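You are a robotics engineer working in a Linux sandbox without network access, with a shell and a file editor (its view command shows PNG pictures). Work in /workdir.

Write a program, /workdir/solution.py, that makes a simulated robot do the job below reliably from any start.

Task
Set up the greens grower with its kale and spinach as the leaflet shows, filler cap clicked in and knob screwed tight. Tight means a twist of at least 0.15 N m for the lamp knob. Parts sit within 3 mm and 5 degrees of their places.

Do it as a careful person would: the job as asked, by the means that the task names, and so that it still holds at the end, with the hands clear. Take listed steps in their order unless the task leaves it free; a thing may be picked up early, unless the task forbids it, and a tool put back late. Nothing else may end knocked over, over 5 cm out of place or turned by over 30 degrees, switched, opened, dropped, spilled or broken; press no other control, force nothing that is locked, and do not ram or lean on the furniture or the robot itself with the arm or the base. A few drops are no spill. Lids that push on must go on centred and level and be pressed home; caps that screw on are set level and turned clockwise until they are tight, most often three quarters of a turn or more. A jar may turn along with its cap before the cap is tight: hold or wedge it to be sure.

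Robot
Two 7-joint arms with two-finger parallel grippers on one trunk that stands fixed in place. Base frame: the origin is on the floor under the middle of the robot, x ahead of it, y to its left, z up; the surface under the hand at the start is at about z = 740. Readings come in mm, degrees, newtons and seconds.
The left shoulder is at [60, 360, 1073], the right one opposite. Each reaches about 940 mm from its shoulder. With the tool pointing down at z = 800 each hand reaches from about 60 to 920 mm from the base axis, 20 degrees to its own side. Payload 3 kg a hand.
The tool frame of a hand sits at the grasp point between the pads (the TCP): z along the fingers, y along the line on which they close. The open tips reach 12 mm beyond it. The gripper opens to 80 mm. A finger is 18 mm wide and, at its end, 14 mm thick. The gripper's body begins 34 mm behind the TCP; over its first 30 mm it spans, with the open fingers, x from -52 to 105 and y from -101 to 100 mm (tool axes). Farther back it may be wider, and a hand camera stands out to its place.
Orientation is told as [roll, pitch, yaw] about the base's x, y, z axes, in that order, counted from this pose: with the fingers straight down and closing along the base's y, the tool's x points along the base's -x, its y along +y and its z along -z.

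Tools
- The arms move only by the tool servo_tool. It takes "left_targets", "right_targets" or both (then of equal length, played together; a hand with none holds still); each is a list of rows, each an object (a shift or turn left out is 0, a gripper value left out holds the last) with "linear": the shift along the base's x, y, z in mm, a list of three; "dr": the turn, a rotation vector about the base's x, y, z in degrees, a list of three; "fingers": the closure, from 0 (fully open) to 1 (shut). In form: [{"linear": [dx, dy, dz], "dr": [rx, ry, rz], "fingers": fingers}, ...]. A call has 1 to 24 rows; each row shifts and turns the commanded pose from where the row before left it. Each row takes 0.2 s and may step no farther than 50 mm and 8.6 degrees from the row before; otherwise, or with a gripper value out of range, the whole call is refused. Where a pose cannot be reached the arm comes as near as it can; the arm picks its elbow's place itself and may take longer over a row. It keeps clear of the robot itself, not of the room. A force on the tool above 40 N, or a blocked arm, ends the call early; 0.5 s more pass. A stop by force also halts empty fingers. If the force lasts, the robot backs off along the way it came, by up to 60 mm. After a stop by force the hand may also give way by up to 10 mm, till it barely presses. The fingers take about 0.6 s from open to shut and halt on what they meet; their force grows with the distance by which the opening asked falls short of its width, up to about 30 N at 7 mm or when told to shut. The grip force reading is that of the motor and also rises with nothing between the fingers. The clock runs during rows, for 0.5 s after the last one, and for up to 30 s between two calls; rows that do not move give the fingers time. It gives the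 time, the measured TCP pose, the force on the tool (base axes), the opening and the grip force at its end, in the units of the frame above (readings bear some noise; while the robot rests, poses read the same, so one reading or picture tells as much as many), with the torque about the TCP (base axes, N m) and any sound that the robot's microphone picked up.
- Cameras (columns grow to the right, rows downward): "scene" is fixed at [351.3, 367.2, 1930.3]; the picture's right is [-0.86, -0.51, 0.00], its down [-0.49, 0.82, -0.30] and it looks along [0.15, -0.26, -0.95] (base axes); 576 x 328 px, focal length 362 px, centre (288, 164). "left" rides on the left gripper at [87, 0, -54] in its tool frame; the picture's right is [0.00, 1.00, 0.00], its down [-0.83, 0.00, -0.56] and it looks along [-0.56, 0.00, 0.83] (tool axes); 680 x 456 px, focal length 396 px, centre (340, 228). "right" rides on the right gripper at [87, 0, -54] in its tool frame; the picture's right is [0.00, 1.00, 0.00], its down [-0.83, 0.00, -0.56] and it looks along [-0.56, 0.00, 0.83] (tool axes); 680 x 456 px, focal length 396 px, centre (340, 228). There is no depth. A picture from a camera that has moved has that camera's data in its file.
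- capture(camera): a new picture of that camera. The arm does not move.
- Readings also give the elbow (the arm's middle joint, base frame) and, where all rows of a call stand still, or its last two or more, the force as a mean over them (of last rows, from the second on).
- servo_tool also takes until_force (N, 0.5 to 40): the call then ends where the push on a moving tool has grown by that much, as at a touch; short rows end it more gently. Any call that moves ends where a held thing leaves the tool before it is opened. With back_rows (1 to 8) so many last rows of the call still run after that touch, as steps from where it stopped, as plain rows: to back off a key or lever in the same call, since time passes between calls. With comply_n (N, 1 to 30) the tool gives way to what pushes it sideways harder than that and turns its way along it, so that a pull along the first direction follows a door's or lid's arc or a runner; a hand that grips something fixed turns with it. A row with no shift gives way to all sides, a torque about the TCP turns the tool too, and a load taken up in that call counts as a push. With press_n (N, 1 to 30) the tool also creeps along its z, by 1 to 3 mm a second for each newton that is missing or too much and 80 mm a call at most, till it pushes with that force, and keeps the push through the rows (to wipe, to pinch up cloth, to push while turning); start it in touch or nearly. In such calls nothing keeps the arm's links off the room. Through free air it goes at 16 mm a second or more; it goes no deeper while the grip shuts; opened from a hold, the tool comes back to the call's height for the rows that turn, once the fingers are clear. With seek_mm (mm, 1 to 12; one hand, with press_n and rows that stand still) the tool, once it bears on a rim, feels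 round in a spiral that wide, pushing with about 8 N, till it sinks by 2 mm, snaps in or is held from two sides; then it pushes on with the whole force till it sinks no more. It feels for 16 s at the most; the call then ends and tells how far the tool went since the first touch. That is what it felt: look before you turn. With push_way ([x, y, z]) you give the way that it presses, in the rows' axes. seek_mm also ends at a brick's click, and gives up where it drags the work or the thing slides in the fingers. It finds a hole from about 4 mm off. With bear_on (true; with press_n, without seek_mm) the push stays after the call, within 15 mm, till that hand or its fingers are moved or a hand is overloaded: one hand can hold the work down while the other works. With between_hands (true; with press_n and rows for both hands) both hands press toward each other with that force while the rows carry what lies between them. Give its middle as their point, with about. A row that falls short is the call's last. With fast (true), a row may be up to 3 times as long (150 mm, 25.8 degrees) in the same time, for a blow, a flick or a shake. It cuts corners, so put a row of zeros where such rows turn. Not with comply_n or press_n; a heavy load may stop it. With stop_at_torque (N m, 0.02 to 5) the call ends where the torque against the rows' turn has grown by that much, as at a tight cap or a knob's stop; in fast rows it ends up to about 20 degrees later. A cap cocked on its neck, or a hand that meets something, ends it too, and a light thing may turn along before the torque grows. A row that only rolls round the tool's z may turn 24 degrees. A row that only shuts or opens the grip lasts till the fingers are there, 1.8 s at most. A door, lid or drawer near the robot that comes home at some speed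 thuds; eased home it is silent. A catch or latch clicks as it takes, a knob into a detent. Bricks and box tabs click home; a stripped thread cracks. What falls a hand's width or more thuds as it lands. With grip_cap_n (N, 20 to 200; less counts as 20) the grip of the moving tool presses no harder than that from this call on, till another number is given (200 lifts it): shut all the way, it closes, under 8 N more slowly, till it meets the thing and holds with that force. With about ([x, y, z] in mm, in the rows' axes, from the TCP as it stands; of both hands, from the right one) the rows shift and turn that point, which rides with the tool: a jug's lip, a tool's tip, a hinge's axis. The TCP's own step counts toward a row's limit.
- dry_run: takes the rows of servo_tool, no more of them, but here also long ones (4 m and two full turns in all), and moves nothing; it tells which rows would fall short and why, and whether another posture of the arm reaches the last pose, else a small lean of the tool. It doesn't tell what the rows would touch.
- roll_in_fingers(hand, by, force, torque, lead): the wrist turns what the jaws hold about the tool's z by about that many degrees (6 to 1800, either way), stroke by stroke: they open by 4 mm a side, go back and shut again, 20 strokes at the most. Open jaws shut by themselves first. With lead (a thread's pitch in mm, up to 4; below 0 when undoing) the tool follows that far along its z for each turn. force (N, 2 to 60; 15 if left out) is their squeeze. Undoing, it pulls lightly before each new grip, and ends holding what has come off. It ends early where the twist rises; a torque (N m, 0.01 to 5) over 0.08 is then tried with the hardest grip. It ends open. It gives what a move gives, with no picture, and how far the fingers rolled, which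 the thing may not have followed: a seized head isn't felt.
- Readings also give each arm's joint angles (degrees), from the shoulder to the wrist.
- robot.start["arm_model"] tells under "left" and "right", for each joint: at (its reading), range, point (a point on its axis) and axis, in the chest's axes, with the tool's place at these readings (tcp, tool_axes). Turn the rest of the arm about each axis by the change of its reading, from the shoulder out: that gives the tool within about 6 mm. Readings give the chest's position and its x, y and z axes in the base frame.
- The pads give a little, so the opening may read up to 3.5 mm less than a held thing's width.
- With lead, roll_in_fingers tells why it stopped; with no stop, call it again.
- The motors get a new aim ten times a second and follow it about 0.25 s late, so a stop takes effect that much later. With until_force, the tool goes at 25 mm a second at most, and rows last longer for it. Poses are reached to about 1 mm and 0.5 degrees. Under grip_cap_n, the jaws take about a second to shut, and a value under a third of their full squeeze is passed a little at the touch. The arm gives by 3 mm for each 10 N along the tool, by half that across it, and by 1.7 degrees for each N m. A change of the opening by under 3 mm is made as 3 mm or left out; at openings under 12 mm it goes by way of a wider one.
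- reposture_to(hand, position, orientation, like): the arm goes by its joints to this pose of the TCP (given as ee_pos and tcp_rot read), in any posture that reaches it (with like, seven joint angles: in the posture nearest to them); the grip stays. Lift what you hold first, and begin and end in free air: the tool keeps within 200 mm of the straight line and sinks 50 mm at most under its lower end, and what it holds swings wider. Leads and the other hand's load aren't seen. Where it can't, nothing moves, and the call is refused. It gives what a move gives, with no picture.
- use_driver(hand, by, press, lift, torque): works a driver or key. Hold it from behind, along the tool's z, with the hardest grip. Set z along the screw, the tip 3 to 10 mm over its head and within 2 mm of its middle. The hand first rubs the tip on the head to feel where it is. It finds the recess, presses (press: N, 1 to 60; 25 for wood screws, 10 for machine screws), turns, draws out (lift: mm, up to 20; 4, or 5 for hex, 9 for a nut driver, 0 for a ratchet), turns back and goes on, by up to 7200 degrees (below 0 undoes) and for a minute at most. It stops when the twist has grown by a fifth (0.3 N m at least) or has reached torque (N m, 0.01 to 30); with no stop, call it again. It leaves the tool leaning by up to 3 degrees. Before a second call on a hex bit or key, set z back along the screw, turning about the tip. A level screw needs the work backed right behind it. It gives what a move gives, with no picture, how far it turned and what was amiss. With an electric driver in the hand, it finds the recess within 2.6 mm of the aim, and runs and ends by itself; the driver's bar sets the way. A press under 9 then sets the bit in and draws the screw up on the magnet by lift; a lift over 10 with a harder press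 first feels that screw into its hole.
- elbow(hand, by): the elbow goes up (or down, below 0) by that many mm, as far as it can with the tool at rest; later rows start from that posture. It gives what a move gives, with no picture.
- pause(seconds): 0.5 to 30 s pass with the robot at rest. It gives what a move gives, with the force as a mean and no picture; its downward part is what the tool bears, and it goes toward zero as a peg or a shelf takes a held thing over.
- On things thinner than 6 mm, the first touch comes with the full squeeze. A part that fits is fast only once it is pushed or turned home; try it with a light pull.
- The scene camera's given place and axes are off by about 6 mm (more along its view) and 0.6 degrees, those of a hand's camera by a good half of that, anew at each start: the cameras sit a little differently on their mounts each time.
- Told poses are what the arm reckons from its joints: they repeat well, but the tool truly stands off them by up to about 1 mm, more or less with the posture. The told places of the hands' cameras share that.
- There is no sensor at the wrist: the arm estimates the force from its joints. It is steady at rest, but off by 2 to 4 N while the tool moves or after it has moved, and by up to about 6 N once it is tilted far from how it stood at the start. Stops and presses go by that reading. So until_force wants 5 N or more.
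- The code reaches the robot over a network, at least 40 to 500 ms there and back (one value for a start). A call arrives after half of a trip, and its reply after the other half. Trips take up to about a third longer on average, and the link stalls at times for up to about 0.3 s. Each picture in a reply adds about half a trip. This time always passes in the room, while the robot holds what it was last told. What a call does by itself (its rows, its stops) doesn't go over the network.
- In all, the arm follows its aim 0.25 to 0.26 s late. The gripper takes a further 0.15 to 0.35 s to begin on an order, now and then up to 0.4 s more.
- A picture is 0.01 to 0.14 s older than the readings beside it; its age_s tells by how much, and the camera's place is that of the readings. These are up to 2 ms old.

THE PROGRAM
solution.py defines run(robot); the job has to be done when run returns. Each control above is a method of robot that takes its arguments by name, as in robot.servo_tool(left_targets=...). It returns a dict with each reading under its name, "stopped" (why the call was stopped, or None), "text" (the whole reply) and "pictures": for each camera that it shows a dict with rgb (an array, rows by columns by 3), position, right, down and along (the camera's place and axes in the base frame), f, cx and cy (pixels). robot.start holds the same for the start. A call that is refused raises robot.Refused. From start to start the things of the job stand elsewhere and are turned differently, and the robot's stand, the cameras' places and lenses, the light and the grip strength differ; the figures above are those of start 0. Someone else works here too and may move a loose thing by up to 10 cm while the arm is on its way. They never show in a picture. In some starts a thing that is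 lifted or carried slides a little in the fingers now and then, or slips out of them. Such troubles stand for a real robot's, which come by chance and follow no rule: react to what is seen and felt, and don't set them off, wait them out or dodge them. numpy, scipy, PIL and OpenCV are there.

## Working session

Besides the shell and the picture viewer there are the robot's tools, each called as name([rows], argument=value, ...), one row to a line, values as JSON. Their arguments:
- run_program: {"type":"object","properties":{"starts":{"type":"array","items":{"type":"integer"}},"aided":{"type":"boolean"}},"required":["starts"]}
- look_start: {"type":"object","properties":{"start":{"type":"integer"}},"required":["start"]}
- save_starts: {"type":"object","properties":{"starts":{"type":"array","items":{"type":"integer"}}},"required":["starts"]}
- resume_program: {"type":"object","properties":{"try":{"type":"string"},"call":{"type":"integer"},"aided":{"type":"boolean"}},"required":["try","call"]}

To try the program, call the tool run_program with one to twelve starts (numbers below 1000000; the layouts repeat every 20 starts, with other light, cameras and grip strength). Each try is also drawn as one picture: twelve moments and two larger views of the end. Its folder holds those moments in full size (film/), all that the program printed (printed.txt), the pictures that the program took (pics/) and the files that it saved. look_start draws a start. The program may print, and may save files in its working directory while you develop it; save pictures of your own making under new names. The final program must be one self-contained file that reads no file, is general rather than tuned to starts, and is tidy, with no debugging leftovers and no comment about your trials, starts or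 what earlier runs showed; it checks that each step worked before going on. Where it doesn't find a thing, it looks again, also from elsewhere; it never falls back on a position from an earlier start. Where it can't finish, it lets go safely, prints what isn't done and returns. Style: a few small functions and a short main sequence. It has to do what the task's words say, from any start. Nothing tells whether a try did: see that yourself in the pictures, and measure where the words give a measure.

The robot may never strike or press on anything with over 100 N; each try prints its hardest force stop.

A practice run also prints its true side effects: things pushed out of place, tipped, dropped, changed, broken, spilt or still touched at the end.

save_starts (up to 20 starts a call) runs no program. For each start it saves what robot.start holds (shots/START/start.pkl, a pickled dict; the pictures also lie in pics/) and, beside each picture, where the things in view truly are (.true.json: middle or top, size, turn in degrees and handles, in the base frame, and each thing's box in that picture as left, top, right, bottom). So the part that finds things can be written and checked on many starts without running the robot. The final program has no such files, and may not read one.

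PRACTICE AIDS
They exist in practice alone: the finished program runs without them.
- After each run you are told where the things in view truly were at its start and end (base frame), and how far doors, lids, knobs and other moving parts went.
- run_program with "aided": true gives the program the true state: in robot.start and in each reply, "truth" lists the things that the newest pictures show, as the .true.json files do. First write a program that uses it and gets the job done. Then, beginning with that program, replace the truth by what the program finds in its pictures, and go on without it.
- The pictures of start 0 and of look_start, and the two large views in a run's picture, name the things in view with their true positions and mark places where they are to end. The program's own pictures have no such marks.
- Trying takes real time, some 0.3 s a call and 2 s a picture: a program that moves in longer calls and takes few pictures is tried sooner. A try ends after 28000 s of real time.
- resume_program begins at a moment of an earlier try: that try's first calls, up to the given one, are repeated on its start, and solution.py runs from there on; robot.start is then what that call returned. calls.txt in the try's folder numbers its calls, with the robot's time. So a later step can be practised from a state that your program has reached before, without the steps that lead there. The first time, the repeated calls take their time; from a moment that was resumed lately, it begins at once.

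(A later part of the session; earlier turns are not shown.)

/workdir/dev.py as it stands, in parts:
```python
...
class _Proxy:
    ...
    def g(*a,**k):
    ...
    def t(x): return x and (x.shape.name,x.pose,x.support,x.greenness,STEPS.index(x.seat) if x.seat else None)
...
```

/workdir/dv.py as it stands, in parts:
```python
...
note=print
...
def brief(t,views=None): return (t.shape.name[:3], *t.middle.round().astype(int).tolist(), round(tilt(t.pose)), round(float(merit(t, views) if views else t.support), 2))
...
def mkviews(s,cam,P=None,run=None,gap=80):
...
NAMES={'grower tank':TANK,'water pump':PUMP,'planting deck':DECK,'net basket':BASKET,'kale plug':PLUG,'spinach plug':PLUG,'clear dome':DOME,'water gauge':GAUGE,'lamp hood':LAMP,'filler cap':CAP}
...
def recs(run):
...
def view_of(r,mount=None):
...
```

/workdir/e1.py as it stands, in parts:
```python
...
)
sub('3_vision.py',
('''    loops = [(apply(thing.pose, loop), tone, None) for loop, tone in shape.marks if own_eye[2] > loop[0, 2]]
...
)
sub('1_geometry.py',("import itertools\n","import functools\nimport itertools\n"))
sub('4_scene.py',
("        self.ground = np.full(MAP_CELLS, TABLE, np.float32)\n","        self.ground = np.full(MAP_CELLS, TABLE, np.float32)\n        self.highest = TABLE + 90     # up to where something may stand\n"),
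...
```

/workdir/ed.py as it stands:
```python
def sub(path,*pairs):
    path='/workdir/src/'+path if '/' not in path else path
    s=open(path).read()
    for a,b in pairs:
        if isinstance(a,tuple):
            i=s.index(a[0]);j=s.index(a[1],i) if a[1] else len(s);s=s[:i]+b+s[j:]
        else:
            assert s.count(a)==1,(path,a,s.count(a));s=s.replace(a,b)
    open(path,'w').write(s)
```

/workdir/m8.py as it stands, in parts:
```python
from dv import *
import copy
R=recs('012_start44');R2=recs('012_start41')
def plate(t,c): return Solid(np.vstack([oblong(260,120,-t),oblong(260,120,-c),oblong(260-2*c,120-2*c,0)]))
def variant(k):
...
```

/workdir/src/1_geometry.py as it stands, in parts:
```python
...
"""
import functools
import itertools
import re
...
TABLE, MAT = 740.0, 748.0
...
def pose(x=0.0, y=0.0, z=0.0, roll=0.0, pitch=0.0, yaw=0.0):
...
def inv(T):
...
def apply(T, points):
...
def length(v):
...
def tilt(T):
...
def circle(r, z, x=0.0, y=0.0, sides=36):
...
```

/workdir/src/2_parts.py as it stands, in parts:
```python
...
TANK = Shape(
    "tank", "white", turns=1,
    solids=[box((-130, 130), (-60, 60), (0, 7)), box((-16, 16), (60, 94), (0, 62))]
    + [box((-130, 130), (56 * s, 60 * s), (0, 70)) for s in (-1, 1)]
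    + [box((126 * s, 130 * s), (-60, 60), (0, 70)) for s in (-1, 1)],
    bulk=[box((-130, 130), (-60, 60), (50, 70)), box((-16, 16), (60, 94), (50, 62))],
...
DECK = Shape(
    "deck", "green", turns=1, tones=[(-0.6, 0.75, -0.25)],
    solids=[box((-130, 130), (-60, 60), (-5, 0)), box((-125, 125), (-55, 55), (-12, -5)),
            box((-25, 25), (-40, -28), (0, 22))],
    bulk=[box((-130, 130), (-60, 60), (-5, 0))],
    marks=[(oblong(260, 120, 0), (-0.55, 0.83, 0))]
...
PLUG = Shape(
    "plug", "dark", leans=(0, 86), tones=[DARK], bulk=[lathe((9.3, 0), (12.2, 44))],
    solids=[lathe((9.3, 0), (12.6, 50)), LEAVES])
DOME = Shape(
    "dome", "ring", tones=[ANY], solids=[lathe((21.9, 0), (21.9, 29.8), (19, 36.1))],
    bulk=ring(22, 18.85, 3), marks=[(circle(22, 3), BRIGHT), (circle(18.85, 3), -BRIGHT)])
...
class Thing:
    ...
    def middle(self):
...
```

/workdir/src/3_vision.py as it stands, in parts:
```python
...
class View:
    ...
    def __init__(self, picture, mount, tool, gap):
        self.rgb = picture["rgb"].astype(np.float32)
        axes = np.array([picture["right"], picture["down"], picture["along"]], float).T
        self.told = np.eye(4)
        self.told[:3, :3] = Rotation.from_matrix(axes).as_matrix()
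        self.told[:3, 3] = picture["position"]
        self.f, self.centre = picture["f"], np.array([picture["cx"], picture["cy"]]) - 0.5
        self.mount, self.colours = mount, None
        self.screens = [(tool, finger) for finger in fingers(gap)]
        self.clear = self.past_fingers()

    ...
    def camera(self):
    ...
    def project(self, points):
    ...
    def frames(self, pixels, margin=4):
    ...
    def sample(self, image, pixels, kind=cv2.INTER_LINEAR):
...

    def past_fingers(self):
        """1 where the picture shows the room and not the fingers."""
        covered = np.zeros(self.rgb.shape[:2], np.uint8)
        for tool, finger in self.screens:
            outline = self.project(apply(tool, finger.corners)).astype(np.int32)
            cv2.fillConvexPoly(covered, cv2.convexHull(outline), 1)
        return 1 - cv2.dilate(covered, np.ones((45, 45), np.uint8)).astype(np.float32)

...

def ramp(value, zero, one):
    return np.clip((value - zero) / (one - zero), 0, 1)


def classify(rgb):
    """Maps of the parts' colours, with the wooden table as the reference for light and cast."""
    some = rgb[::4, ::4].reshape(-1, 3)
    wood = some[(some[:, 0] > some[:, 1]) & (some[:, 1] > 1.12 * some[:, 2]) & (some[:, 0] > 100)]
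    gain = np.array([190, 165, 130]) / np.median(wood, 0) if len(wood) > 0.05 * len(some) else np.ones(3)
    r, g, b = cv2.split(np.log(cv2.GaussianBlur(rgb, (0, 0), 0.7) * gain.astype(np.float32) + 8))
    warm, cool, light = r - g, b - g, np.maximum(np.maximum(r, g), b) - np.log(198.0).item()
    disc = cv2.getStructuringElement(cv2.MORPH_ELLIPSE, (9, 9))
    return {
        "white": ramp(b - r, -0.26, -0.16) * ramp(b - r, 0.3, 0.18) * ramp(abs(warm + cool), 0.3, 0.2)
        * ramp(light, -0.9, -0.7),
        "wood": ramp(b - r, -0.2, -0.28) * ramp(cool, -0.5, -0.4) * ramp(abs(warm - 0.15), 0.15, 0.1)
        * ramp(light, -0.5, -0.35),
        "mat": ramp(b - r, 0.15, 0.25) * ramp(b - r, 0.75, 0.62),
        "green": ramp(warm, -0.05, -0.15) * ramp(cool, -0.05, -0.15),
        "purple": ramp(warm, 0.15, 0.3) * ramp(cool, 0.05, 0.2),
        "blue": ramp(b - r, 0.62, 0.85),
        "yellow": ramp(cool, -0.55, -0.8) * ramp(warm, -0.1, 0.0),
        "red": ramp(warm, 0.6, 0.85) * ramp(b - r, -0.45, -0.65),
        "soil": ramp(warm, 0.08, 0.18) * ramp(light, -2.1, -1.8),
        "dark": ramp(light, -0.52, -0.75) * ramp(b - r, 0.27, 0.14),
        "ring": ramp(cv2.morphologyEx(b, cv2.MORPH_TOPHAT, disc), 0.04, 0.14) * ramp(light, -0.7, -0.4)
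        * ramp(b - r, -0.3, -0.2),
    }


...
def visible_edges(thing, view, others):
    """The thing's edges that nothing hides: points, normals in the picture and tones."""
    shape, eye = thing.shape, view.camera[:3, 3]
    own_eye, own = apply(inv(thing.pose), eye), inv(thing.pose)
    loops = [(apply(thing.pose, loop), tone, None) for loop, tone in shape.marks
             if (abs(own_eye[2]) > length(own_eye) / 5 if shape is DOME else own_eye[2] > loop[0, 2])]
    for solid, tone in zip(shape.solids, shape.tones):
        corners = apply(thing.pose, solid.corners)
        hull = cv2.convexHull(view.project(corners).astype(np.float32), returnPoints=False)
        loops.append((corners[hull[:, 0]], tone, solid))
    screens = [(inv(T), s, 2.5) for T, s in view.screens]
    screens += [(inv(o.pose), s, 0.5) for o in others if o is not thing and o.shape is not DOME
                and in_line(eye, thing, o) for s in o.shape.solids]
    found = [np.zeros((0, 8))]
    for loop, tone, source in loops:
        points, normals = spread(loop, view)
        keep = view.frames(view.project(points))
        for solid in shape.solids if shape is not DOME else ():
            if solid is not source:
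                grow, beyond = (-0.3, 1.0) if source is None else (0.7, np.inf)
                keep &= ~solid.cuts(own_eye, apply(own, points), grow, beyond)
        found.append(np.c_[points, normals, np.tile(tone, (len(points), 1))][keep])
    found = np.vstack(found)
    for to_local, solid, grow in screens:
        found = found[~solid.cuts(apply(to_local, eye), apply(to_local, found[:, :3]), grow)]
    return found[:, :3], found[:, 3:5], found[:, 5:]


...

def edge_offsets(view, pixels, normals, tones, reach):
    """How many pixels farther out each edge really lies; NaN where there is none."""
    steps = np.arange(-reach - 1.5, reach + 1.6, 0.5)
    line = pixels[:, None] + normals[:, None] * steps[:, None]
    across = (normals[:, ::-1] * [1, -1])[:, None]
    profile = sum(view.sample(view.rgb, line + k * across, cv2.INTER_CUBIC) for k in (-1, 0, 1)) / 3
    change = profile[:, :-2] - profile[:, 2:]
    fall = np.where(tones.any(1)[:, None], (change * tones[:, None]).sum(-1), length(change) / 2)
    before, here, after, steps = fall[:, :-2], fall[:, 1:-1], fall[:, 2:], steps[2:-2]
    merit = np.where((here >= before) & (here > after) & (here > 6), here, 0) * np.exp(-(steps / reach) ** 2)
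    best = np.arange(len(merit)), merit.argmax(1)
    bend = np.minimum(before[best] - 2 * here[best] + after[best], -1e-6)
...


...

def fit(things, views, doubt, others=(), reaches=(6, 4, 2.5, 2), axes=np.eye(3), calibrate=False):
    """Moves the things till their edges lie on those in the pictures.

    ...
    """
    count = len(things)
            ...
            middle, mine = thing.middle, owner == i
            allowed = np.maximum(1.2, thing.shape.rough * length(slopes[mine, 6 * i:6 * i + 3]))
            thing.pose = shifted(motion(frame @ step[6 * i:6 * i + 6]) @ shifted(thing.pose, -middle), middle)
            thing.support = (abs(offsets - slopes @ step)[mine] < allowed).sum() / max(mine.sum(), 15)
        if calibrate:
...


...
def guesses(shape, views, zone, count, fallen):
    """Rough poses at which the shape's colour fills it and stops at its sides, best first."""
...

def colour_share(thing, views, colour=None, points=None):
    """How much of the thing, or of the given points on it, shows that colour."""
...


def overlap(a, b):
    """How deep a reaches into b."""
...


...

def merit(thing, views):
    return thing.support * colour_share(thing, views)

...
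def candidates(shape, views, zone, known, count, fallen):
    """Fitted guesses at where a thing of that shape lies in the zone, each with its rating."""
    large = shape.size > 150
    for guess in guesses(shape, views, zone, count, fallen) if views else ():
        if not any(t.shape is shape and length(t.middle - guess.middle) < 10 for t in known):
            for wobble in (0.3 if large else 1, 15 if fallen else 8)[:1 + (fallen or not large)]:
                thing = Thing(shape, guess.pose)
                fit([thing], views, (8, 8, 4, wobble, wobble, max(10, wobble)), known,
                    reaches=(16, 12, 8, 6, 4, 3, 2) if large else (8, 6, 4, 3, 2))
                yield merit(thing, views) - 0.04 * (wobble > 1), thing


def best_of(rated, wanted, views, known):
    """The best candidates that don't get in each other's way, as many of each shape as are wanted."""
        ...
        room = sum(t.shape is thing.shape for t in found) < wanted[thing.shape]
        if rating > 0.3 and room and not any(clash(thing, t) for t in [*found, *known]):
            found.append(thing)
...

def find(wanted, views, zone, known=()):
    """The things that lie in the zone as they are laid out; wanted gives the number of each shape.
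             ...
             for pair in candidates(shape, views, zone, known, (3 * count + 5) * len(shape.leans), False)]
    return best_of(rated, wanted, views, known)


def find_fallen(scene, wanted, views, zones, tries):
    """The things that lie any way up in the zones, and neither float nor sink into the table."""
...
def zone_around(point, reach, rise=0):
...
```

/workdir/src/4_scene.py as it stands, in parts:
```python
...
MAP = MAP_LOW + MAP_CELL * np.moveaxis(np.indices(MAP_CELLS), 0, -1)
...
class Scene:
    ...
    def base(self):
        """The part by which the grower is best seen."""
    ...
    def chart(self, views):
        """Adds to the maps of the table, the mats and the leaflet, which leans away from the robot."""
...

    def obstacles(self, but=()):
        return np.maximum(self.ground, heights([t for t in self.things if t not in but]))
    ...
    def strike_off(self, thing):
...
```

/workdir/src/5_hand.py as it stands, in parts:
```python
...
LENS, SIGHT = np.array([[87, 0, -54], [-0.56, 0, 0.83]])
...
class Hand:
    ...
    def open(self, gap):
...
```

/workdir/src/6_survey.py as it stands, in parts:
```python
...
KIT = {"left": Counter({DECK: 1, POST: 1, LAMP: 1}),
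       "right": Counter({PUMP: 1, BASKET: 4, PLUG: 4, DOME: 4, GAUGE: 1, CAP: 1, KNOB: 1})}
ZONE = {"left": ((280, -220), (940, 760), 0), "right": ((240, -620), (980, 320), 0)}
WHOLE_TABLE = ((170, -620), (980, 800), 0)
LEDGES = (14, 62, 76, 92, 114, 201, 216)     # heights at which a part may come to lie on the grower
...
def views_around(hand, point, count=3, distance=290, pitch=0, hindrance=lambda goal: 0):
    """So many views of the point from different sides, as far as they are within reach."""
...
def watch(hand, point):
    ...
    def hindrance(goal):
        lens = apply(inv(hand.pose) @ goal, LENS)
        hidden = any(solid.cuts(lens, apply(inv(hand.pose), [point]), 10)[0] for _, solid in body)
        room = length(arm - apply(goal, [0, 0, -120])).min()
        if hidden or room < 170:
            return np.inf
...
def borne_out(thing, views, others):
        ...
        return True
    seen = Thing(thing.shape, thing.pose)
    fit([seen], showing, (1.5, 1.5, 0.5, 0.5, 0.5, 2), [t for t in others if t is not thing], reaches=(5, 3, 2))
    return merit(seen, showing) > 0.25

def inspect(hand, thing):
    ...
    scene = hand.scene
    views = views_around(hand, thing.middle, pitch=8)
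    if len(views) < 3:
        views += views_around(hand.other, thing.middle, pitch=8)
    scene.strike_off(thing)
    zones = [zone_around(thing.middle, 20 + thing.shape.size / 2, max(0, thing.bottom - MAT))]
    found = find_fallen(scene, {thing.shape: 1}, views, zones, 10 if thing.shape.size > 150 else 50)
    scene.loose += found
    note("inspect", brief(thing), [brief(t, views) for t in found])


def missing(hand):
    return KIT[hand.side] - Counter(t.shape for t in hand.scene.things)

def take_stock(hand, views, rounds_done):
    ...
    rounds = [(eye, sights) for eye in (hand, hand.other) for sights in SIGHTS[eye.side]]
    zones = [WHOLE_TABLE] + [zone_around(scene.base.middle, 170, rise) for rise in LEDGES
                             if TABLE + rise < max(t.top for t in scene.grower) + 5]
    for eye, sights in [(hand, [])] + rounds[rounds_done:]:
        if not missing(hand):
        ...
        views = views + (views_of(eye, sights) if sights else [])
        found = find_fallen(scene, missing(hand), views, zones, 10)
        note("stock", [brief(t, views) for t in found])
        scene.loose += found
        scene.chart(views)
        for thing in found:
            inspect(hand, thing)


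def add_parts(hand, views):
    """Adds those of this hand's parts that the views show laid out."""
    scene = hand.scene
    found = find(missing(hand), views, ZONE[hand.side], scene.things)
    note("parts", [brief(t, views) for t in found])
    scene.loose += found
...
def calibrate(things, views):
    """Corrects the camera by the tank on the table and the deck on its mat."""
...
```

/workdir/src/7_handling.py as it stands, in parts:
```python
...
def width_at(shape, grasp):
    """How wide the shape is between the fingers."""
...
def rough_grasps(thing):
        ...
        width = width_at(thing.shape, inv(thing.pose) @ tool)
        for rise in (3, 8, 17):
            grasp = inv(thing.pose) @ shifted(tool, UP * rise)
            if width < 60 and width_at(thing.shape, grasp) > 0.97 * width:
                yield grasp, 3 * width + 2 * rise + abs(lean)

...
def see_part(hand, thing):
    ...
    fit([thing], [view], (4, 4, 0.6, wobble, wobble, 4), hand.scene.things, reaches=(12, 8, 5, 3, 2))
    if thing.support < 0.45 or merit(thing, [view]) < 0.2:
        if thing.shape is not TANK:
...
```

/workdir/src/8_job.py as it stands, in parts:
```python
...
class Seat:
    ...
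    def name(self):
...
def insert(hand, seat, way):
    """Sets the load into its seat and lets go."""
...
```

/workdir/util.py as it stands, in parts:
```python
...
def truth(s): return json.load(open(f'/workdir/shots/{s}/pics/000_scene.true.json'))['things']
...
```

View /workdir/v/a.png

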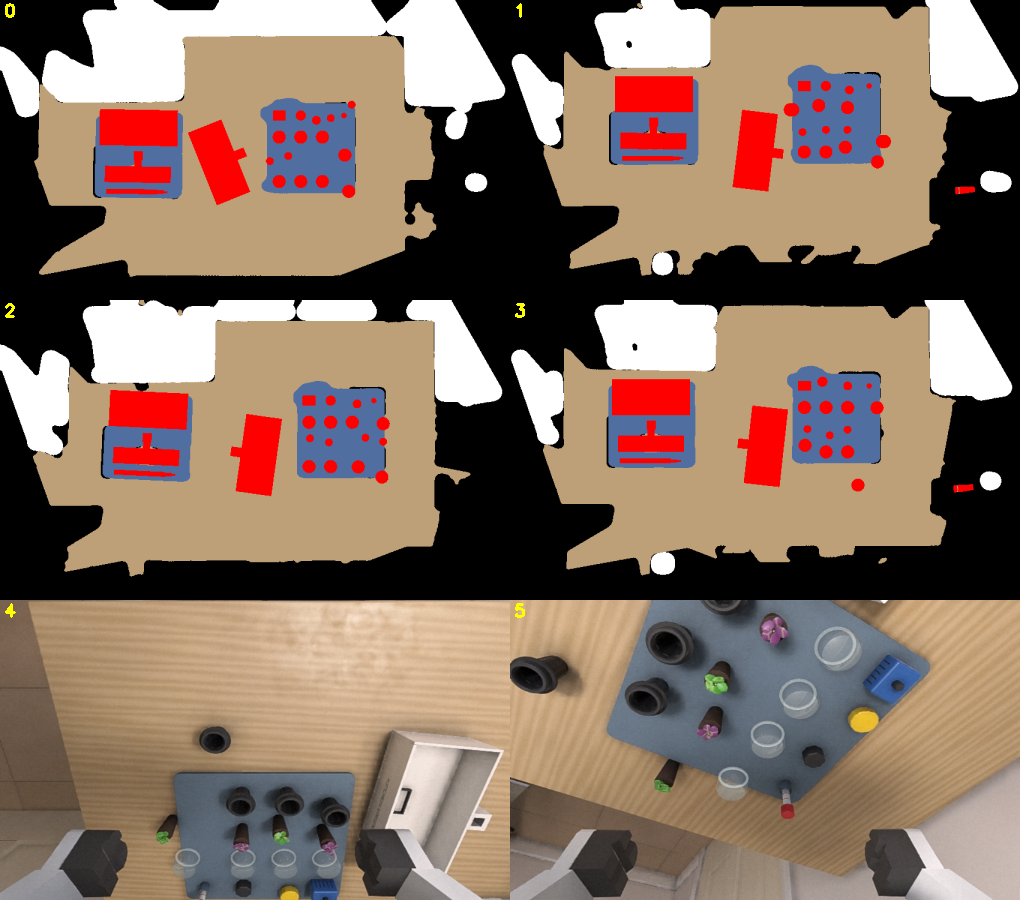

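```bash
cd /workdir && cat > /tmp/e.py <<'E'
import sys; sys.path.insert(0,'/workdir')
from ed import sub
sub('1_geometry.py',('import functools\n','import copy\nimport functools\n'))
sub('3_vision.py',
('self.mount, self.colours = mount, None','self.mount, self.colours = mount, {}'),
('self.clear = self.past_fingers()','self.clear = self.beside(self.screens, 22)'),
(('    def past_fingers(self):','def ramp('),'''    def beside(self, bodies, margin):
        """1 where the picture shows none of the posed bodies."""
        covered = np.zeros(self.rgb.shape[:2], np.uint8)
        for T, body in bodies:
            outline = self.project(apply(T, body.corners)).astype(np.int32)
            cv2.fillConvexPoly(covered, cv2.convexHull(outline), 1)
        return 1 - cv2.dilate(covered, np.ones((2 * margin + 1,) * 2, np.uint8)).astype(np.float32)

    def without(self, things):
        """The view with these things blotted out."""
        view = copy.copy(self)
        view.clear = self.clear * self.beside([(t.pose, s) for t in things for s in t.shape.solids], 2)
        return view

    def colour(self, name):
        """How much each pixel has that colour, from 0 to 1."""
        if not self.colours:
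            self.colours.update(classify(self.rgb))
        return self.colours[name]


'''),
(('    screens = [(inv(T), s, 2.5)','    found = [np.zeros'),''),
(('    for to_local, solid, grow in screens:','def edge_offsets'),'''    found = found[in_sight(found[:, :3], thing, view, others)]
    return found[:, :3], found[:, 3:5], found[:, 5:]


def in_sight(points, thing, view, others):
    """Which points of the thing neither the hands nor the other things hide."""
    eye = view.camera[:3, 3]
    way = (thing.middle - eye) / length(thing.middle - eye)
    screens = [(T, solid, 2.5) for T, solid in view.screens]
    screens += [(o.pose, solid, 0.5) for o in others if o is not thing and o.shape is not DOME
                and length(np.cross(o.middle - eye, way)) < (thing.shape.size + o.shape.size) / 2
                for solid in o.shape.solids]
    return ~np.any([solid.cuts(apply(inv(T), eye), apply(inv(T), points), grow) for T, solid, grow in screens], 0)


'''),
('''def fit(things, views,''','''def support(matched, slopes):
    """The share of the edges that were matched; less if those across one of the thing's axes were not."""
    share = matched.sum() / max(len(matched), 15)
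    across = (slopes / length(slopes)[:, None]) ** 2
    return min(share, 0.25 + ((matched @ across + 2 * share) / (across.sum(0) + 2)).min())


def fit(things, views,'''),
('''            allowed = np.maximum(1.2, thing.shape.rough * length(slopes[mine, 6 * i:6 * i + 3]))
''','''            by_shift = slopes[mine, 6 * i:6 * i + 3] @ axes.T @ thing.pose[:3, :3]
            allowed = np.maximum(1.2, thing.shape.rough * length(by_shift))
'''),
('thing.support = (abs(offsets - slopes @ step)[mine] < allowed).sum() / max(mine.sum(), 15)','thing.support = support(abs(offsets - slopes @ step)[mine] < allowed, by_shift)'),
(('def colour_share','def overlap'),'''def colour_share(thing, views, colour=None, points=None, others=()):
    """How much of the thing, or of the given points on it, shows that colour."""
    if points is None:
        points = thing.shape.probes if thing.shape is not DOME else circle(20.4, 3)
    points, shown, seen = apply(thing.pose, points), 0.0, 0.0
    for view in views:
        pixels = view.project(points)[None]
        clear = view.sample(view.clear, pixels) * view.frames(pixels) * in_sight(points, thing, view, others)
        shown += (view.sample(view.colour(colour or thing.shape.colour), pixels) * clear).sum()
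        seen += clear.sum()
    return shown / max(seen, len(points) * min(len(views), 6) / 4)


'''),
('''def merit(thing, views):
    return thing.support * colour_share(thing, views)''','''def merit(thing, views, others=()):
    return thing.support * colour_share(thing, views, others=others)'''),
('''    large = shape.size > 150
    for guess in guesses(shape, views, zone, count, fallen) if views else ():
        if not any(t.shape is shape and length(t.middle - guess.middle) < 10 for t in known):
            for wobble in (0.3 if large else 1, 15 if fallen else 8)[:1 + (fallen or not large)]:
                thing = Thing(shape, guess.pose)
                fit([thing], views, (8, 8, 4, wobble, wobble, max(10, wobble)), known,
                    reaches=(16, 12, 8, 6, 4, 3, 2) if large else (8, 6, 4, 3, 2))
                yield merit(thing, views) - 0.04 * (wobble > 1), thing
''','''    large = shape.size > 150
    views = [view.without([t for t in known if t.shape.colour == shape.colour and not large]) for view in views]
    for guess in guesses(shape, views, zone, count, fallen) if views else ():
        for wobble in (0.3 if large else 1, 15 if fallen else 8)[:1 + (fallen or not large)]:
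            thing = Thing(shape, guess.pose)
            fit([thing], views, (8, 8, 4, wobble, wobble, max(10, wobble)), known,
                reaches=(16, 12, 8, 6, 4, 3, 2) if large else (8, 6, 4, 3, 2))
            yield merit(thing, views, known) - 0.04 * (wobble > 1), thing
'''))
sub('4_scene.py',('''    def obstacles(self''','''    def on_table(self, zone):
        low, high = np.percentile(MAP[self.wood | self.mat], (0.5, 99.5), axis=0)
        return np.maximum(zone[0], low), np.minimum(zone[1], high), zone[2]

    def obstacles(self'''))
sub('6_survey.py',
('''    found = find(missing(hand), views, ZONE[hand.side], scene.things)
''','''    scene.chart(views)
    found = find(missing(hand), views, scene.on_table(ZONE[hand.side]), scene.things)
'''),
('''    zones = [WHOLE_TABLE] + [zone_around(scene.base.middle, 170, rise) for rise in LEDGES
                             if TABLE + rise < max(t.top for t in scene.grower) + 5]
''','''    ledges = [zone_around(scene.base.middle, 170, rise) for rise in LEDGES
              if TABLE + rise < max(t.top for t in scene.grower) + 5]
'''),
('''        found = find_fallen(scene, missing(hand), views, zones, 10)
        note("stock", [brief(t, views) for t in found])
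        scene.loose += found
        scene.chart(views)
''','''        scene.chart(views)
        found = find_fallen(scene, missing(hand), views, [scene.on_table(WHOLE_TABLE)] + ledges, 10)
        note("stock", [brief(t, views) for t in found])
        scene.loose += found
'''),
('''    views = views_around(hand, thing.middle, pitch=8)
    if len(views) < 3:
        views += views_around(hand.other, thing.middle, pitch=8)
    scene.strike_off(thing)
''','''    scene.strike_off(thing)

    def hindrance(goal):
        return 200 * hidden(thing.middle, apply(goal, LENS), [(t.pose, s) for t in scene.things for s in t.shape.solids])

    views = views_around(hand, thing.middle, pitch=8, hindrance=hindrance)
    if len(views) < 3:
        views += views_around(hand.other, thing.middle, pitch=8, hindrance=hindrance)
'''),
('''        lens = apply(inv(hand.pose) @ goal, LENS)
        hidden = any(solid.cuts(lens, apply(inv(hand.pose), [point]), 10)[0] for _, solid in body)
        room = length(arm - apply(goal, [0, 0, -120])).min()
        if hidden or room < 170:''','''        room = length(arm - apply(goal, [0, 0, -120])).min()
        if room < 170 or hidden(point, apply(goal, LENS), body, 10):'''),
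('return merit(seen, showing) > 0.25','return merit(seen, showing, others) > 0.25'),
('''    seen = Thing(thing.shape, thing.pose)
    fit([seen], showing, (1.5, 1.5, 0.5, 0.5, 0.5, 2), [t for t in others if t is not thing], reaches=(5, 3, 2))
''','''    seen, others = Thing(thing.shape, thing.pose), [t for t in others if t is not thing]
    fit([seen], showing, (1.5, 1.5, 0.5, 0.5, 0.5, 2), others, reaches=(5, 3, 2))
'''))
sub('3_vision.py',(('def in_sight','def edge_offsets'),'''def hidden(points, eye, bodies, grow=0.5):
    """Which of the points the posed bodies hide from the eye."""
    points = np.atleast_2d(points)
    cuts = [body.cuts(apply(inv(T), eye), apply(inv(T), points), grow) for T, body in bodies]
    return np.any([np.zeros(len(points))] + cuts, axis=0)


def in_sight(points, thing, view, others):
    """Which points of the thing neither the hands nor the other things hide."""
    eye = view.camera[:3, 3]
    way = (thing.middle - eye) / length(thing.middle - eye)
    in_line = [o for o in others if o is not thing and o.shape is not DOME
               and length(np.cross(o.middle - eye, way)) < (thing.shape.size + o.shape.size) / 2]
    return ~(hidden(points, eye, view.screens, 2.5) | hidden(points, eye, bodies_of(in_line)))


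'''),
('self.beside([(t.pose, s) for t in things for s in t.shape.solids], 2)','self.beside(bodies_of(things), 2)'))
sub('6_survey.py',('return 200 * hidden(thing.middle, apply(goal, LENS), [(t.pose, s) for t in scene.things for s in t.shape.solids])','return 200 * hidden(thing.middle, apply(goal, LENS), bodies_of(scene.things))[0]'),
('hidden(point, apply(goal, LENS), body, 10):','hidden(point, apply(goal, LENS), body, 10)[0]:'))
s=open('/workdir/src/2_parts.py').read().rstrip('\n')+'''


def bodies_of(things):
    return [(thing.pose, solid) for thing in things for solid in thing.shape.solids]
'''
open('/workdir/src/2_parts.py','w').write(s)
sub('7_handling.py',('''        for rise in (3, 8, 17):''','''        for rise in (3, 8, 12, 17):'''),
('''            if width < 60 and width_at(thing.shape, grasp) > 0.97 * width:
                yield grasp, 3 * width + 2 * rise + abs(lean)''','''            held = width_at(thing.shape, grasp)
            if held < 60 and (thing.shape.turns or held > 0.97 * width):
                yield grasp, 3 * held + 2 * rise + abs(lean)'''),
('merit(thing, [view]) < 0.2','merit(thing, [view], hand.scene.things) < 0.2'))
E
python3 /tmp/e.py && cat > a3.py <<'E'
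from dv import *
R=recs('016_start64')
import colorsys
for n in (87,89,91):
    v=view_of(R[n]);rgb=v.rgb
    some = rgb[::4, ::4].reshape(-1, 3)
    wood = some[(some[:, 0] > some[:, 1]) & (some[:, 1] > 1.12 * some[:, 2]) & (some[:, 0] > 100)]
    gain=np.array([190, 165, 130]) / np.median(wood, 0)
    u=v.project(np.array([654,-10,790.])).astype(int);c=rgb[u[1]-3:u[1]+4,u[0]-3:u[0]+4].mean((0,1));l=np.log(c*gain+8)
    m=v.colour('mat')>.9;cm=np.median(rgb[m],0);lm=np.log(cm*gain+8)
    print(n,np.median(wood,0),c.round(),(l[2]-l[0]).round(2),(l[2]-l[1]).round(2),(l.max()-np.log(198)).round(2),'mat',cm,(lm[2]-lm[0]).round(2),(lm[2]-lm[1]).round(2),(lm.max()-np.log(198)).round(2))
E
python3 a3.py; ls t*.py; cat t5.py | head -30
```

```text
87 [168. 145. 113.] [ 48.  77. 132.] 0.95 0.51 -0.21 mat [ 76.  89. 102.] 0.29 0.14 -0.46
89 [188. 162. 129.] [101. 128. 183.] 0.56 0.33 -0.03 mat [ 90. 103. 118.] 0.25 0.12 -0.44
91 [194. 166. 130.] [ 49.  83. 143.] 0.99 0.51 -0.27 mat [ 78.  91. 105.] 0.29 0.14 -0.56
t1.py
t2.py
t3.py
t4.py
t5.py
t6.py
from dv import *
import dv,time
R=recs('013_start49')
sc,L,R_=state('013_start49',11);V=[view_of(R[n]) for n in (262,264)];sc.highest=830
F=find({DOME:1},V,[WHOLE_TABLE],sc.things,True)
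sc.loose=[x for x in sc.loose if x.shape is not DOME]+F
dv.pick=lambda h,w:print('pick',w.cost,(w.start@w.grasp).round(2),width_at(w.thing.shape,w.grasp))
dv.put_down=lambda h,g:print('put',g.round(2));dv.inspect=lambda *a:0
t0=time.time();make_way(R_,F[0]);print(time.time()-t0)
# flips in free space
spot=next(free_spots(R_,F[0],R_))
for sh in (PUMP,BASKET,DOME,CAP,KNOB):
  for lean in (90,180):
    out=[]
    for yaw in (0,90,180,270):
        t=Thing(sh,pose(*spot,yaw=yaw)@resting(sh,lean,0,TABLE));sc.loose=[t];log=[]
        dv.note=lambda *a:log.append(a[1][0]+str(a[5])+'r'*a[6]);dv.pick=lambda h,w:log.append(round(w.cost));dv.put_down=lambda h,g:0
        tidy_up(t,R_);out.append(log)
    print(sh.name,lean,out)
```

```bash
cd /workdir && cat util.py | head -50; head -30 t4.py; head -20 t6.py
```

```text
import pickle,json,numpy as np,cv2
from PIL import Image
def load(s): return pickle.load(open(f'/workdir/shots/{s}/start.pkl','rb'))
def truth(s): return json.load(open(f'/workdir/shots/{s}/pics/000_scene.true.json'))['things']
def save(name,img,k=1):
    if k!=1: img=cv2.resize(img,None,fx=k,fy=k,interpolation=cv2.INTER_CUBIC)
    Image.fromarray(img).save(f'/workdir/v/{name}.png')
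import glob,os
def pics(run,cam='left'):
    out=[]
    for f in sorted(glob.glob(f'/workdir/runs/{run}/pics/*_{cam}.png')):
        j=json.load(open(f[:-4]+'.json'))
        p={k:(np.array(v,float) if isinstance(v,list) else v) for k,v in j.items()}
        p['rgb']=np.array(Image.open(f).convert('RGB'));p['name']=os.path.basename(f)[:-4];out.append(p)
    return out
def sheet(name,ims,cols=4,k=.72,labels=None):
    ims=[cv2.resize(np.ascontiguousarray(i),None,fx=k,fy=k,interpolation=cv2.INTER_AREA if k<1 else cv2.INTER_CUBIC) for i in ims]
    H=max(i.shape[0] for i in ims);W=max(i.shape[1] for i in ims)
    ims=[np.pad(i,((0,H-i.shape[0]),(0,W-i.shape[1]),(0,0))) for i in ims]
    for n,i in enumerate(ims): cv2.putText(i,str(labels[n] if labels else n),(4,16),0,.55,(255,255,0),2)
    while len(ims)%cols: ims.append(np.zeros_like(ims[0]))
    save(name,np.vstack([np.hstack(ims[i:i+cols]) for i in range(0,len(ims),cols)]))
def rundir(s,n=None):
    g=sorted(glob.glob(f'/workdir/runs/{"%03d"%n if n else "*"}_start{s}'));return os.path.basename(g[-1])
def survey(s,cam): return pics(rundir(s,6 if s<32 else 7),cam)[1:]
from dv import *
import copy,sys
OLD=copy.copy(DECK);
old=dict(tones=(),marks=[(oblong(260,120,0),(-0.55,0.83,0))]+[(l,(0.4,-0.9,0.2)) for l,_ in DECK.marks]);new=dict(tones=DECK.tones,marks=DECK.marks)
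for run in ('012_start41','012_start43','012_start44'):
    R=recs(run)
    for k,d in (('old',old),('new',new)):
        DECK.__dict__.update(d);mount=np.zeros(6)
        V=[view_of(r,mount) for n,r in R.items() if r['side']=='left'][:8]
        for _ in range(2): f=find({TANK:1,DECK:1},V[:5],AREA['left']);calibrate(f,V[:5])
        calibrate(f,V)
        print(run,k,mount.round(2),[(t.pose[:2,3].round(1).tolist(),round(t.support,2)) for t in f])
from dv import *
import time
R=recs('014_start44');sc,L,Rt=state('014_start44',404);sc.loose=[]
for sh,ns,mid in ((CAP,(377,379,381),(333,25)),(CAP,(355,357,359),(339,13)),(KNOB,(306,308,310),(346,122)),(KNOB,(328,330,332),(346,132))):
    V=[view_of(R[n]) for n in ns];t0=time.time()
    F=find_fallen(sc,{sh:1},V,[zone_around(np.array(mid,float),45)],50);print([brief(t,V) for t in F],round(time.time()-t0),F[0].bottom)
    n={377:384,355:363,306:314,328:335}[ns[0]];v=view_of(R[n]);t=F[0];fit([t],[v],(4,4,.6,1,1,4),reaches=(12,8,5,3,2));print('close',t.support,upside_down(t,[v]))
for run in ('014_start44','013_start44','013_start49','013_start50'):
  for n,r in recs(run).items():
    for f in r['fits']:
        if f['name'] in('knob','filler cap') and f['doubt'][0]==4 and tilt(f['after'])<10: print(run,n,upside_down(Thing(SHAPES[f['name']],f['after']),[view_of(r)]))
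```

```bash
cd /workdir && python3 - <<'E'
from ed import sub
sub('3_vision.py',('"blue": ramp(b - r, 0.62, 0.85),','"blue": ramp(b - r + np.maximum(light + 0.3, 0), 0.6, 0.8),'))
E
cat > reg.py <<'E'
from dv import *
import dv,sys,types
dv.note=lambda *a:0
for s in map(int,sys.argv[1:]):
    t0=time.time();sc=Scene();V=mkviews(s,'left')
    for _ in range(2): f=find({TANK:1,DECK:1},V,ZONE['left']);calibrate(f,V)
    if len(f)<2: print(s,'NO TANK');continue
    tank,deck=sorted(f,key=lambda t:t.shape is DECK);sc.grower,sc.loose=[tank],[deck]
    L=types.SimpleNamespace(side='left',scene=sc);R=types.SimpleNamespace(side='right',scene=sc)
    add_parts(L,V);W=mkviews(s,'right');calibrate([tank],W);add_parts(R,W)
    bad=[]
    for t in truth(s):
        sh=NAMES.get(t['name'])
        if sh in(None,TANK,DECK): continue
        m=np.array(t.get('middle'));d=min([length((x.middle-m)[:2]) for x in sc.things if x.shape is sh]+[99])
        if d>9: bad.append((t['name'],m.round().tolist(),round(d)))
    ms=sorted((round(merit(t,V if t.shape in KIT['left'] else W,sc.things),2),t.shape.name[:3]) for t in sc.loose)
    blue=max((v.colour('blue')[v.colour('mat')>.9]>.5).mean() for v in V if (v.colour('mat')>.9).any())
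    print(s,round(time.time()-t0),'tank',round(tank.support,2),'miss',[x.name for x in missing(L)+missing(R)],bad,[(float(a),b) for a,b in ms[:3]],round(blue,3),flush=True)
E
export OMP_NUM_THREADS=1 OPENBLAS_NUM_THREADS=1; (timeout 560 python3 reg.py 20 21 22 23 24 25 26 27 28 29 > o1.txt 2>&1 &  timeout 560 python3 reg.py 30 31 32 33 34 35 36 37 38 39 > o2.txt 2>&1; wait); cat o1.txt o2.txt | cut -c1-250
```

```text
Traceback (most recent call last):
  File "/workdir/reg.py", line 12, in <module>
    for t in truth(s):
             ~~~~~^^^
  File "/workdir/util.py", line 4, in truth
    def truth(s): return json.load(open(f'/workdir/shots/{s}/pics/000_scene.true.json'))['things']
                                   ~~~~^^^^^^^^^^^^^^^^^^^^^^^^^^^^^^^^^^^^^^^^^^^^^^^^
FileNotFoundError: [Errno 2] No such file or directory: '/workdir/shots/20/pics/000_scene.true.json'
Traceback (most recent call last):
  File "/workdir/reg.py", line 12, in <module>
    for t in truth(s):
             ~~~~~^^^
  File "/workdir/util.py", line 4, in truth
    def truth(s): return json.load(open(f'/workdir/shots/{s}/pics/000_scene.true.json'))['things']
                                   ~~~~^^^^^^^^^^^^^^^^^^^^^^^^^^^^^^^^^^^^^^^^^^^^^^^^
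FileNotFoundError: [Errno 2] No such file or directory: '/workdir/shots/30/pics/000_scene.true.json'
```

```bash
cd /workdir && ls shots | tr '\n' ' '; sed -i 's/truth(s)/truth(s-20)/' reg.py; export OMP_NUM_THREADS=1 OPENBLAS_NUM_THREADS=1; (timeout 570 python3 reg.py 20 21 22 23 24 25 26 27 28 29 > o1.txt 2>&1 &  timeout 570 python3 reg.py 30 31 32 33 34 35 36 37 38 39 > o2.txt 2>&1; wait); cat o1.txt o2.txt | cut -c1-250
```

```text
0 1 10 11 12 13 14 15 16 17 18 19 2 3 4 5 6 7 8 9 Traceback (most recent call last):
  File "/workdir/reg.py", line 15, in <module>
    m=np.array(t.get('middle'));d=min([length((x.middle-m)[:2]) for x in sc.things if x.shape is sh]+[99])
                                               ~~~~~~~~^~
TypeError: unsupported operand type(s) for -: 'float' and 'NoneType'
Traceback (most recent call last):
  File "/workdir/reg.py", line 15, in <module>
    m=np.array(t.get('middle'));d=min([length((x.middle-m)[:2]) for x in sc.things if x.shape is sh]+[99])
                                               ~~~~~~~~^~
TypeError: unsupported operand type(s) for -: 'float' and 'NoneType'
```

```bash
cd /workdir && python3 -c "
from util import *
print(truth(0)[1])"; 
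```

```text
{'name': 'water pump', 'centre': [762.0, -115.0, 771.0], 'size': [44.0, 34.0, 46.0], 'yaw': -111.0, 'tilt': 0, 'foot_top_z': [748.0, 794.0], 'box': [246, 90, 261, 107]}
```

```bash
cd /workdir && sed -i "s/t.get('middle')/t['centre']/" reg.py; export OMP_NUM_THREADS=1 OPENBLAS_NUM_THREADS=1; (timeout 570 python3 reg.py 20 21 22 23 24 25 26 27 28 29 > o1.txt 2>&1 &  timeout 570 python3 reg.py 30 31 32 33 34 35 36 37 38 39 > o2.txt 2>&1; wait); cat o1.txt o2.txt | cut -c1-250
```

```text
20 18 tank 1.0 miss [] [] [(0.66, 'dec'), (0.7, 'gau'), (0.72, 'dom')] 0.0
21 17 tank 0.87 miss [] [('spinach plug', [494.0, -462.0, 751.0], 12)] [(0.61, 'dec'), (0.74, 'gau'), (0.74, 'plu')] 0.0
22 17 tank 0.88 miss [] [] [(0.64, 'dec'), (0.67, 'gau'), (0.68, 'plu')] 0.0
23 17 tank 0.99 miss ['plug'] [('kale plug', [667.0, -226.0, 773.0], 51)] [(0.66, 'dec'), (0.67, 'gau'), (0.74, 'plu')] 0.0
24 18 tank 0.98 miss [] [] [(0.61, 'dec'), (0.68, 'plu'), (0.72, 'gau')] 0.0
25 16 tank 0.88 miss [] [('kale plug', [667.0, -226.0, 773.0], 64)] [(0.42, 'plu'), (0.56, 'pos'), (0.68, 'dec')] 0.0
26 16 tank 1.0 miss ['basket', 'dome', 'gauge'] [('net basket', [493.0, 18.0, 774.0], 74), ('kale plug', [571.0, -147.0, 773.0], 92), ('clear dome', [641.0, 18.0, 767.0], 99), ('clear dome', [641.0, -54.0, 767.0], 70), ('water gauge', [713.0, -198.0,
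27 16 tank 0.83 miss [] [] [(0.37, 'lam'), (0.6, 'plu'), (0.64, 'dec')] 0.0
28 16 tank 1.0 miss [] [('kale plug', [661.0, 33.0, 751.0], 9)] [(0.37, 'gau'), (0.39, 'plu'), (0.44, 'dom')] 0.0
29 18 tank 0.94 miss [] [] [(0.47, 'lam'), (0.53, 'pos'), (0.61, 'dec')] 0.0
30 17 tank 0.89 miss [] [] [(0.4, 'gau'), (0.42, 'plu'), (0.45, 'plu')] 0.0
31 16 tank 0.98 miss [] [('kale plug', [667.0, -176.0, 773.0], 46), ('spinach plug', [667.0, -248.0, 773.0], 99), ('net basket', [420.0, -38.0, 766.0], 9)] [(0.28, 'dom'), (0.41, 'plu'), (0.42, 'plu')] 0.001
32 16 tank 0.9 miss [] [] [(0.61, 'plu'), (0.66, 'gau'), (0.67, 'dec')] 0.001
33 18 tank 0.9 miss ['lamp'] [('spinach plug', [757.0, -464.0, 751.0], 16)] [(0.52, 'gau'), (0.62, 'dec'), (0.64, 'dom')] 0.0
34 18 tank 0.97 miss [] [] [(0.6, 'pos'), (0.63, 'dec'), (0.67, 'pum')] 0.001
35 17 tank 0.95 miss [] [] [(0.53, 'pos'), (0.6, 'plu'), (0.64, 'dec')] 0.006
36 15 tank 0.8 miss ['plug'] [('kale plug', [581.0, 42.0, 773.0], 66), ('spinach plug', [782.0, -141.0, 751.0], 11)] [(0.38, 'dom'), (0.41, 'dom'), (0.41, 'plu')] 0.002
37 16 tank 0.93 miss [] [('spinach plug', [799.0, -369.0, 751.0], 13)] [(0.64, 'dec'), (0.69, 'gau'), (0.71, 'plu')] 0.0
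38 17 tank 0.94 miss [] [] [(0.54, 'plu'), (0.57, 'plu'), (0.58, 'plu')] 0.001
39 17 tank 0.77 miss [] [] [(0.44, 'plu'), (0.54, 'plu'), (0.6, 'plu')] 0.0
```

```bash
cd /workdir && cat > a4.py <<'E'
from dv import *
import dv,sys,types
dv.note=lambda *a:0
for s,p in ((23,(667,-226)),(25,(667,-226)),(26,(571,-147)),(31,(667,-176))):
    sc=Scene();V=mkviews(s,'left')
    for _ in range(2): f=find({TANK:1,DECK:1},V,ZONE['left']);calibrate(f,V)
    tank,deck=sorted(f,key=lambda t:t.shape is DECK);sc.grower,sc.loose=[tank],[deck]
    W=mkviews(s,'right');calibrate([tank],W);sc.chart(W);z=sc.on_table(ZONE['right'])
    print(s,len(W),W[0].mount.round(2),tank.support,z)
    G=guesses(PLUG,W,z,200,False);print([(i,*g.middle.round().tolist(),round(tilt(g.pose))) for i,g in enumerate(G) if length(g.middle[:2]-p)<20][:4])
    print([(round(r,2),brief(t)) for r,t in candidates(PLUG,W,z,sc.things,34,False) if length(t.middle[:2]-p)<20])
E
python3 a4.py
```

```text
23 4 [-0.09  2.62  2.71 -0.11  0.22  0.27] 0.9936708860759493 (array([ 240., -524.]), array([980., 320.]), 0)
[(37, 666.0, -224.0, 776.0, 0), (61, 666.0, -227.0, 756.0, 86), (65, 669.0, -230.0, 756.0, 86), (69, 675.0, -227.0, 756.0, 86)]
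[]
25 4 [-0.73  1.16 -2.14  0.04 -0.24 -0.06] 0.8825214899713467 (array([ 240., -546.]), array([980., 320.]), 0)
[(34, 666.0, -225.0, 776.0, 0), (62, 666.0, -225.0, 756.0, 86), (66, 669.0, -231.0, 756.0, 86), (68, 669.0, -222.0, 756.0, 86)]
[]
26 4 [-1.38 -0.4   1.77  0.09 -0.22  0.  ] 1.0 (array([ 240., -548.]), array([972., 320.]), 0)
[(11, 570.0, -146.0, 776.0, 0), (54, 570.0, -149.0, 756.0, 86), (57, 570.0, -146.0, 756.0, 86), (63, 570.0, -143.0, 756.0, 86)]
[(np.float64(0.32), ('plu', 570, -145, 781, 0, 0.47)), (np.float64(0.3), ('plu', 568, -144, 781, 5, 0.5))]
31 4 [-1.17  0.09  1.19  0.02 -0.17  0.03] 0.9753086419753086 (array([ 250., -552.]), array([980., 320.]), 0)
[(40, 664.0, -177.0, 776.0, 0), (69, 667.0, -177.0, 756.0, 86), (73, 679.0, -174.0, 756.0, 86), (78, 670.0, -174.0, 756.0, 86)]
[]
```

```bash
cd /workdir && python3 - <<'E'
from ed import sub
sub('6_survey.py',('''    found = find(missing(hand), views, scene.on_table(ZONE[hand.side]), scene.things)
    note("parts", [brief(t, views) for t in found])
    scene.loose += found
''','''    for least in (0.5, 0.35):
        found = find(missing(hand), views, scene.on_table(ZONE[hand.side]), scene.things, least)
        note("parts", [brief(t, views) for t in found])
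        scene.loose += found
'''))
sub('3_vision.py',('def best_of(rated, wanted, views, known):','def best_of(rated, wanted, views, known, least=0.3):'),('if rating > 0.3 and room','if rating > least and room'),
('def find(wanted, views, zone, known=()):','def find(wanted, views, zone, known=(), least=0.3):'),('    return best_of(rated, wanted, views, known)\n','    return best_of(rated, wanted, views, known, least)\n'))
E
export OMP_NUM_THREADS=1 OPENBLAS_NUM_THREADS=1; sed 's/^dv.note=/dv.support=lambda m,s:m.sum()\/max(len(m),15)\ndv.note=/' reg.py > reg2.py;  (timeout 570 python3 reg.py 23 25 26 27 28 30 31 33 36 > o1.txt 2>&1 &  timeout 570 python3 reg2.py 23 25 26 27 28 30 31 33 36 > o2.txt 2>&1; wait); cat o1.txt o2.txt | cut -c1-200
```

```text
23 17 tank 0.99 miss [] [] [(0.66, 'dec'), (0.67, 'gau'), (0.73, 'plu')] 0.0
25 16 tank 0.88 miss [] [] [(0.56, 'pos'), (0.68, 'dec'), (0.7, 'gau')] 0.0
26 20 tank 1.0 miss ['pump', 'basket', 'dome', 'gauge'] [('water pump', [713.0, 18.0, 771.0], 99), ('net basket', [493.0, 18.0, 774.0], 74), ('kale plug', [571.0, -147.0, 773.0], 92), ('clear dome', [
27 17 tank 0.83 miss [] [] [(0.37, 'lam'), (0.6, 'plu'), (0.64, 'dec')] 0.0
28 18 tank 1.0 miss [] [('kale plug', [661.0, 33.0, 751.0], 9), ('kale plug', [644.0, -50.0, 773.0], 59)] [(0.37, 'gau'), (0.41, 'plu'), (0.44, 'dom')] 0.0
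30 15 tank 0.89 miss [] [] [(0.4, 'gau'), (0.42, 'plu'), (0.45, 'plu')] 0.0
31 18 tank 0.98 miss [] [('kale plug', [667.0, -176.0, 773.0], 46), ('spinach plug', [667.0, -248.0, 773.0], 99), ('net basket', [420.0, -38.0, 766.0], 9)] [(0.28, 'dom'), (0.42, 'plu'), (0.45, 'bas')
33 17 tank 0.9 miss ['lamp'] [('spinach plug', [757.0, -464.0, 751.0], 16)] [(0.52, 'gau'), (0.62, 'dec'), (0.64, 'dom')] 0.0
36 20 tank 0.8 miss [] [('spinach plug', [782.0, -141.0, 751.0], 11)] [(0.38, 'dom'), (0.41, 'dom'), (0.41, 'plu')] 0.002
23 17 tank 0.99 miss [] [] [(0.66, 'dec'), (0.67, 'gau'), (0.73, 'plu')] 0.0
25 16 tank 0.88 miss [] [] [(0.68, 'dec'), (0.7, 'gau'), (0.7, 'pos')] 0.0
26 20 tank 1.0 miss ['pump', 'basket', 'dome', 'gauge'] [('water pump', [713.0, 18.0, 771.0], 99), ('net basket', [493.0, 18.0, 774.0], 74), ('kale plug', [571.0, -147.0, 773.0], 92), ('clear dome', [
27 17 tank 0.83 miss [] [] [(0.37, 'lam'), (0.64, 'dec'), (0.64, 'gau')] 0.0
28 18 tank 1.0 miss [] [('kale plug', [661.0, 33.0, 751.0], 9), ('kale plug', [644.0, -50.0, 773.0], 59)] [(0.37, 'gau'), (0.41, 'plu'), (0.44, 'dom')] 0.0
30 15 tank 0.89 miss [] [] [(0.4, 'gau'), (0.47, 'plu'), (0.51, 'dom')] 0.0
31 18 tank 0.98 miss [] [('kale plug', [667.0, -176.0, 773.0], 46), ('spinach plug', [667.0, -248.0, 773.0], 99), ('net basket', [420.0, -38.0, 766.0], 9)] [(0.28, 'dom'), (0.42, 'plu'), (0.45, 'bas')
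33 17 tank 0.9 miss ['lamp'] [('spinach plug', [757.0, -464.0, 751.0], 16)] [(0.52, 'gau'), (0.62, 'dec'), (0.64, 'dom')] 0.0
36 20 tank 0.8 miss [] [('spinach plug', [782.0, -141.0, 751.0], 9)] [(0.38, 'dom'), (0.41, 'dom'), (0.41, 'plu')] 0.002
```

```bash
cd /workdir && cat > a4.py <<'E'
from dv import *
import dv,sys,types
dv.note=lambda *a:0
ims=[]
for s in (26,31):
    sc=Scene();V=mkviews(s,'left')
    for _ in range(2): f=find({TANK:1,DECK:1},V,ZONE['left']);calibrate(f,V)
    tank,deck=sorted(f,key=lambda t:t.shape is DECK);sc.grower,sc.loose=[tank],[deck]
    W=mkviews(s,'right');p0=tank.pose.copy();calibrate([tank],W);R=types.SimpleNamespace(side='right',scene=sc);add_parts(R,W)
    print(s,W[0].mount.round(2),(tank.pose-p0)[:3,3].round(1),[len(visible_edges(tank,w,())[0]) for w in W],[brief(t) [-1] for t in sc.loose])
    parts=[t for t in sc.loose[1:] if t.support>.4]
    fit(parts+[tank],W,(3,3,.5,.1,.1,3),sc.things,reaches=(8,6,4,3,2,2),calibrate=True)
    print(s,W[0].mount.round(2),[brief(t)[-1] for t in sc.loose])
E
python3 a4.py
```

```text
26 [-1.38 -0.4   1.77  0.09 -0.22  0.  ] [-0.6  3.5  0. ] [25, 0, 0, 0] [0.79, 0.69, 0.55, 0.6, 0.61, 0.62, 0.49, 0.53, 0.53, 0.54, 0.33]
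26 [-2.98  1.44  1.07  0.41 -0.48  0.08] [0.79, 0.98, 0.97, 0.95, 0.94, 0.96, 0.35, 0.84, 0.92, 0.86, 0.33]
31 [-1.17  0.09  1.19  0.02 -0.17  0.03] [-1.2  3.   0. ] [81, 0, 0, 0] [0.83, 0.72, 0.73, 0.64, 0.64, 0.63, 0.63, 0.65, 0.62, 0.54, 0.65, 0.9, 0.63, 0.55, 0.58, 0.54, 0.48]
31 [-2.59 -0.46  1.53 -0.07 -0.31  0.02] [0.83, 0.98, 0.93, 0.92, 0.92, 0.85, 0.97, 1.0, 0.88, 0.67, 0.7, 0.9, 0.89, 0.8, 0.91, 0.98, 0.87]
```

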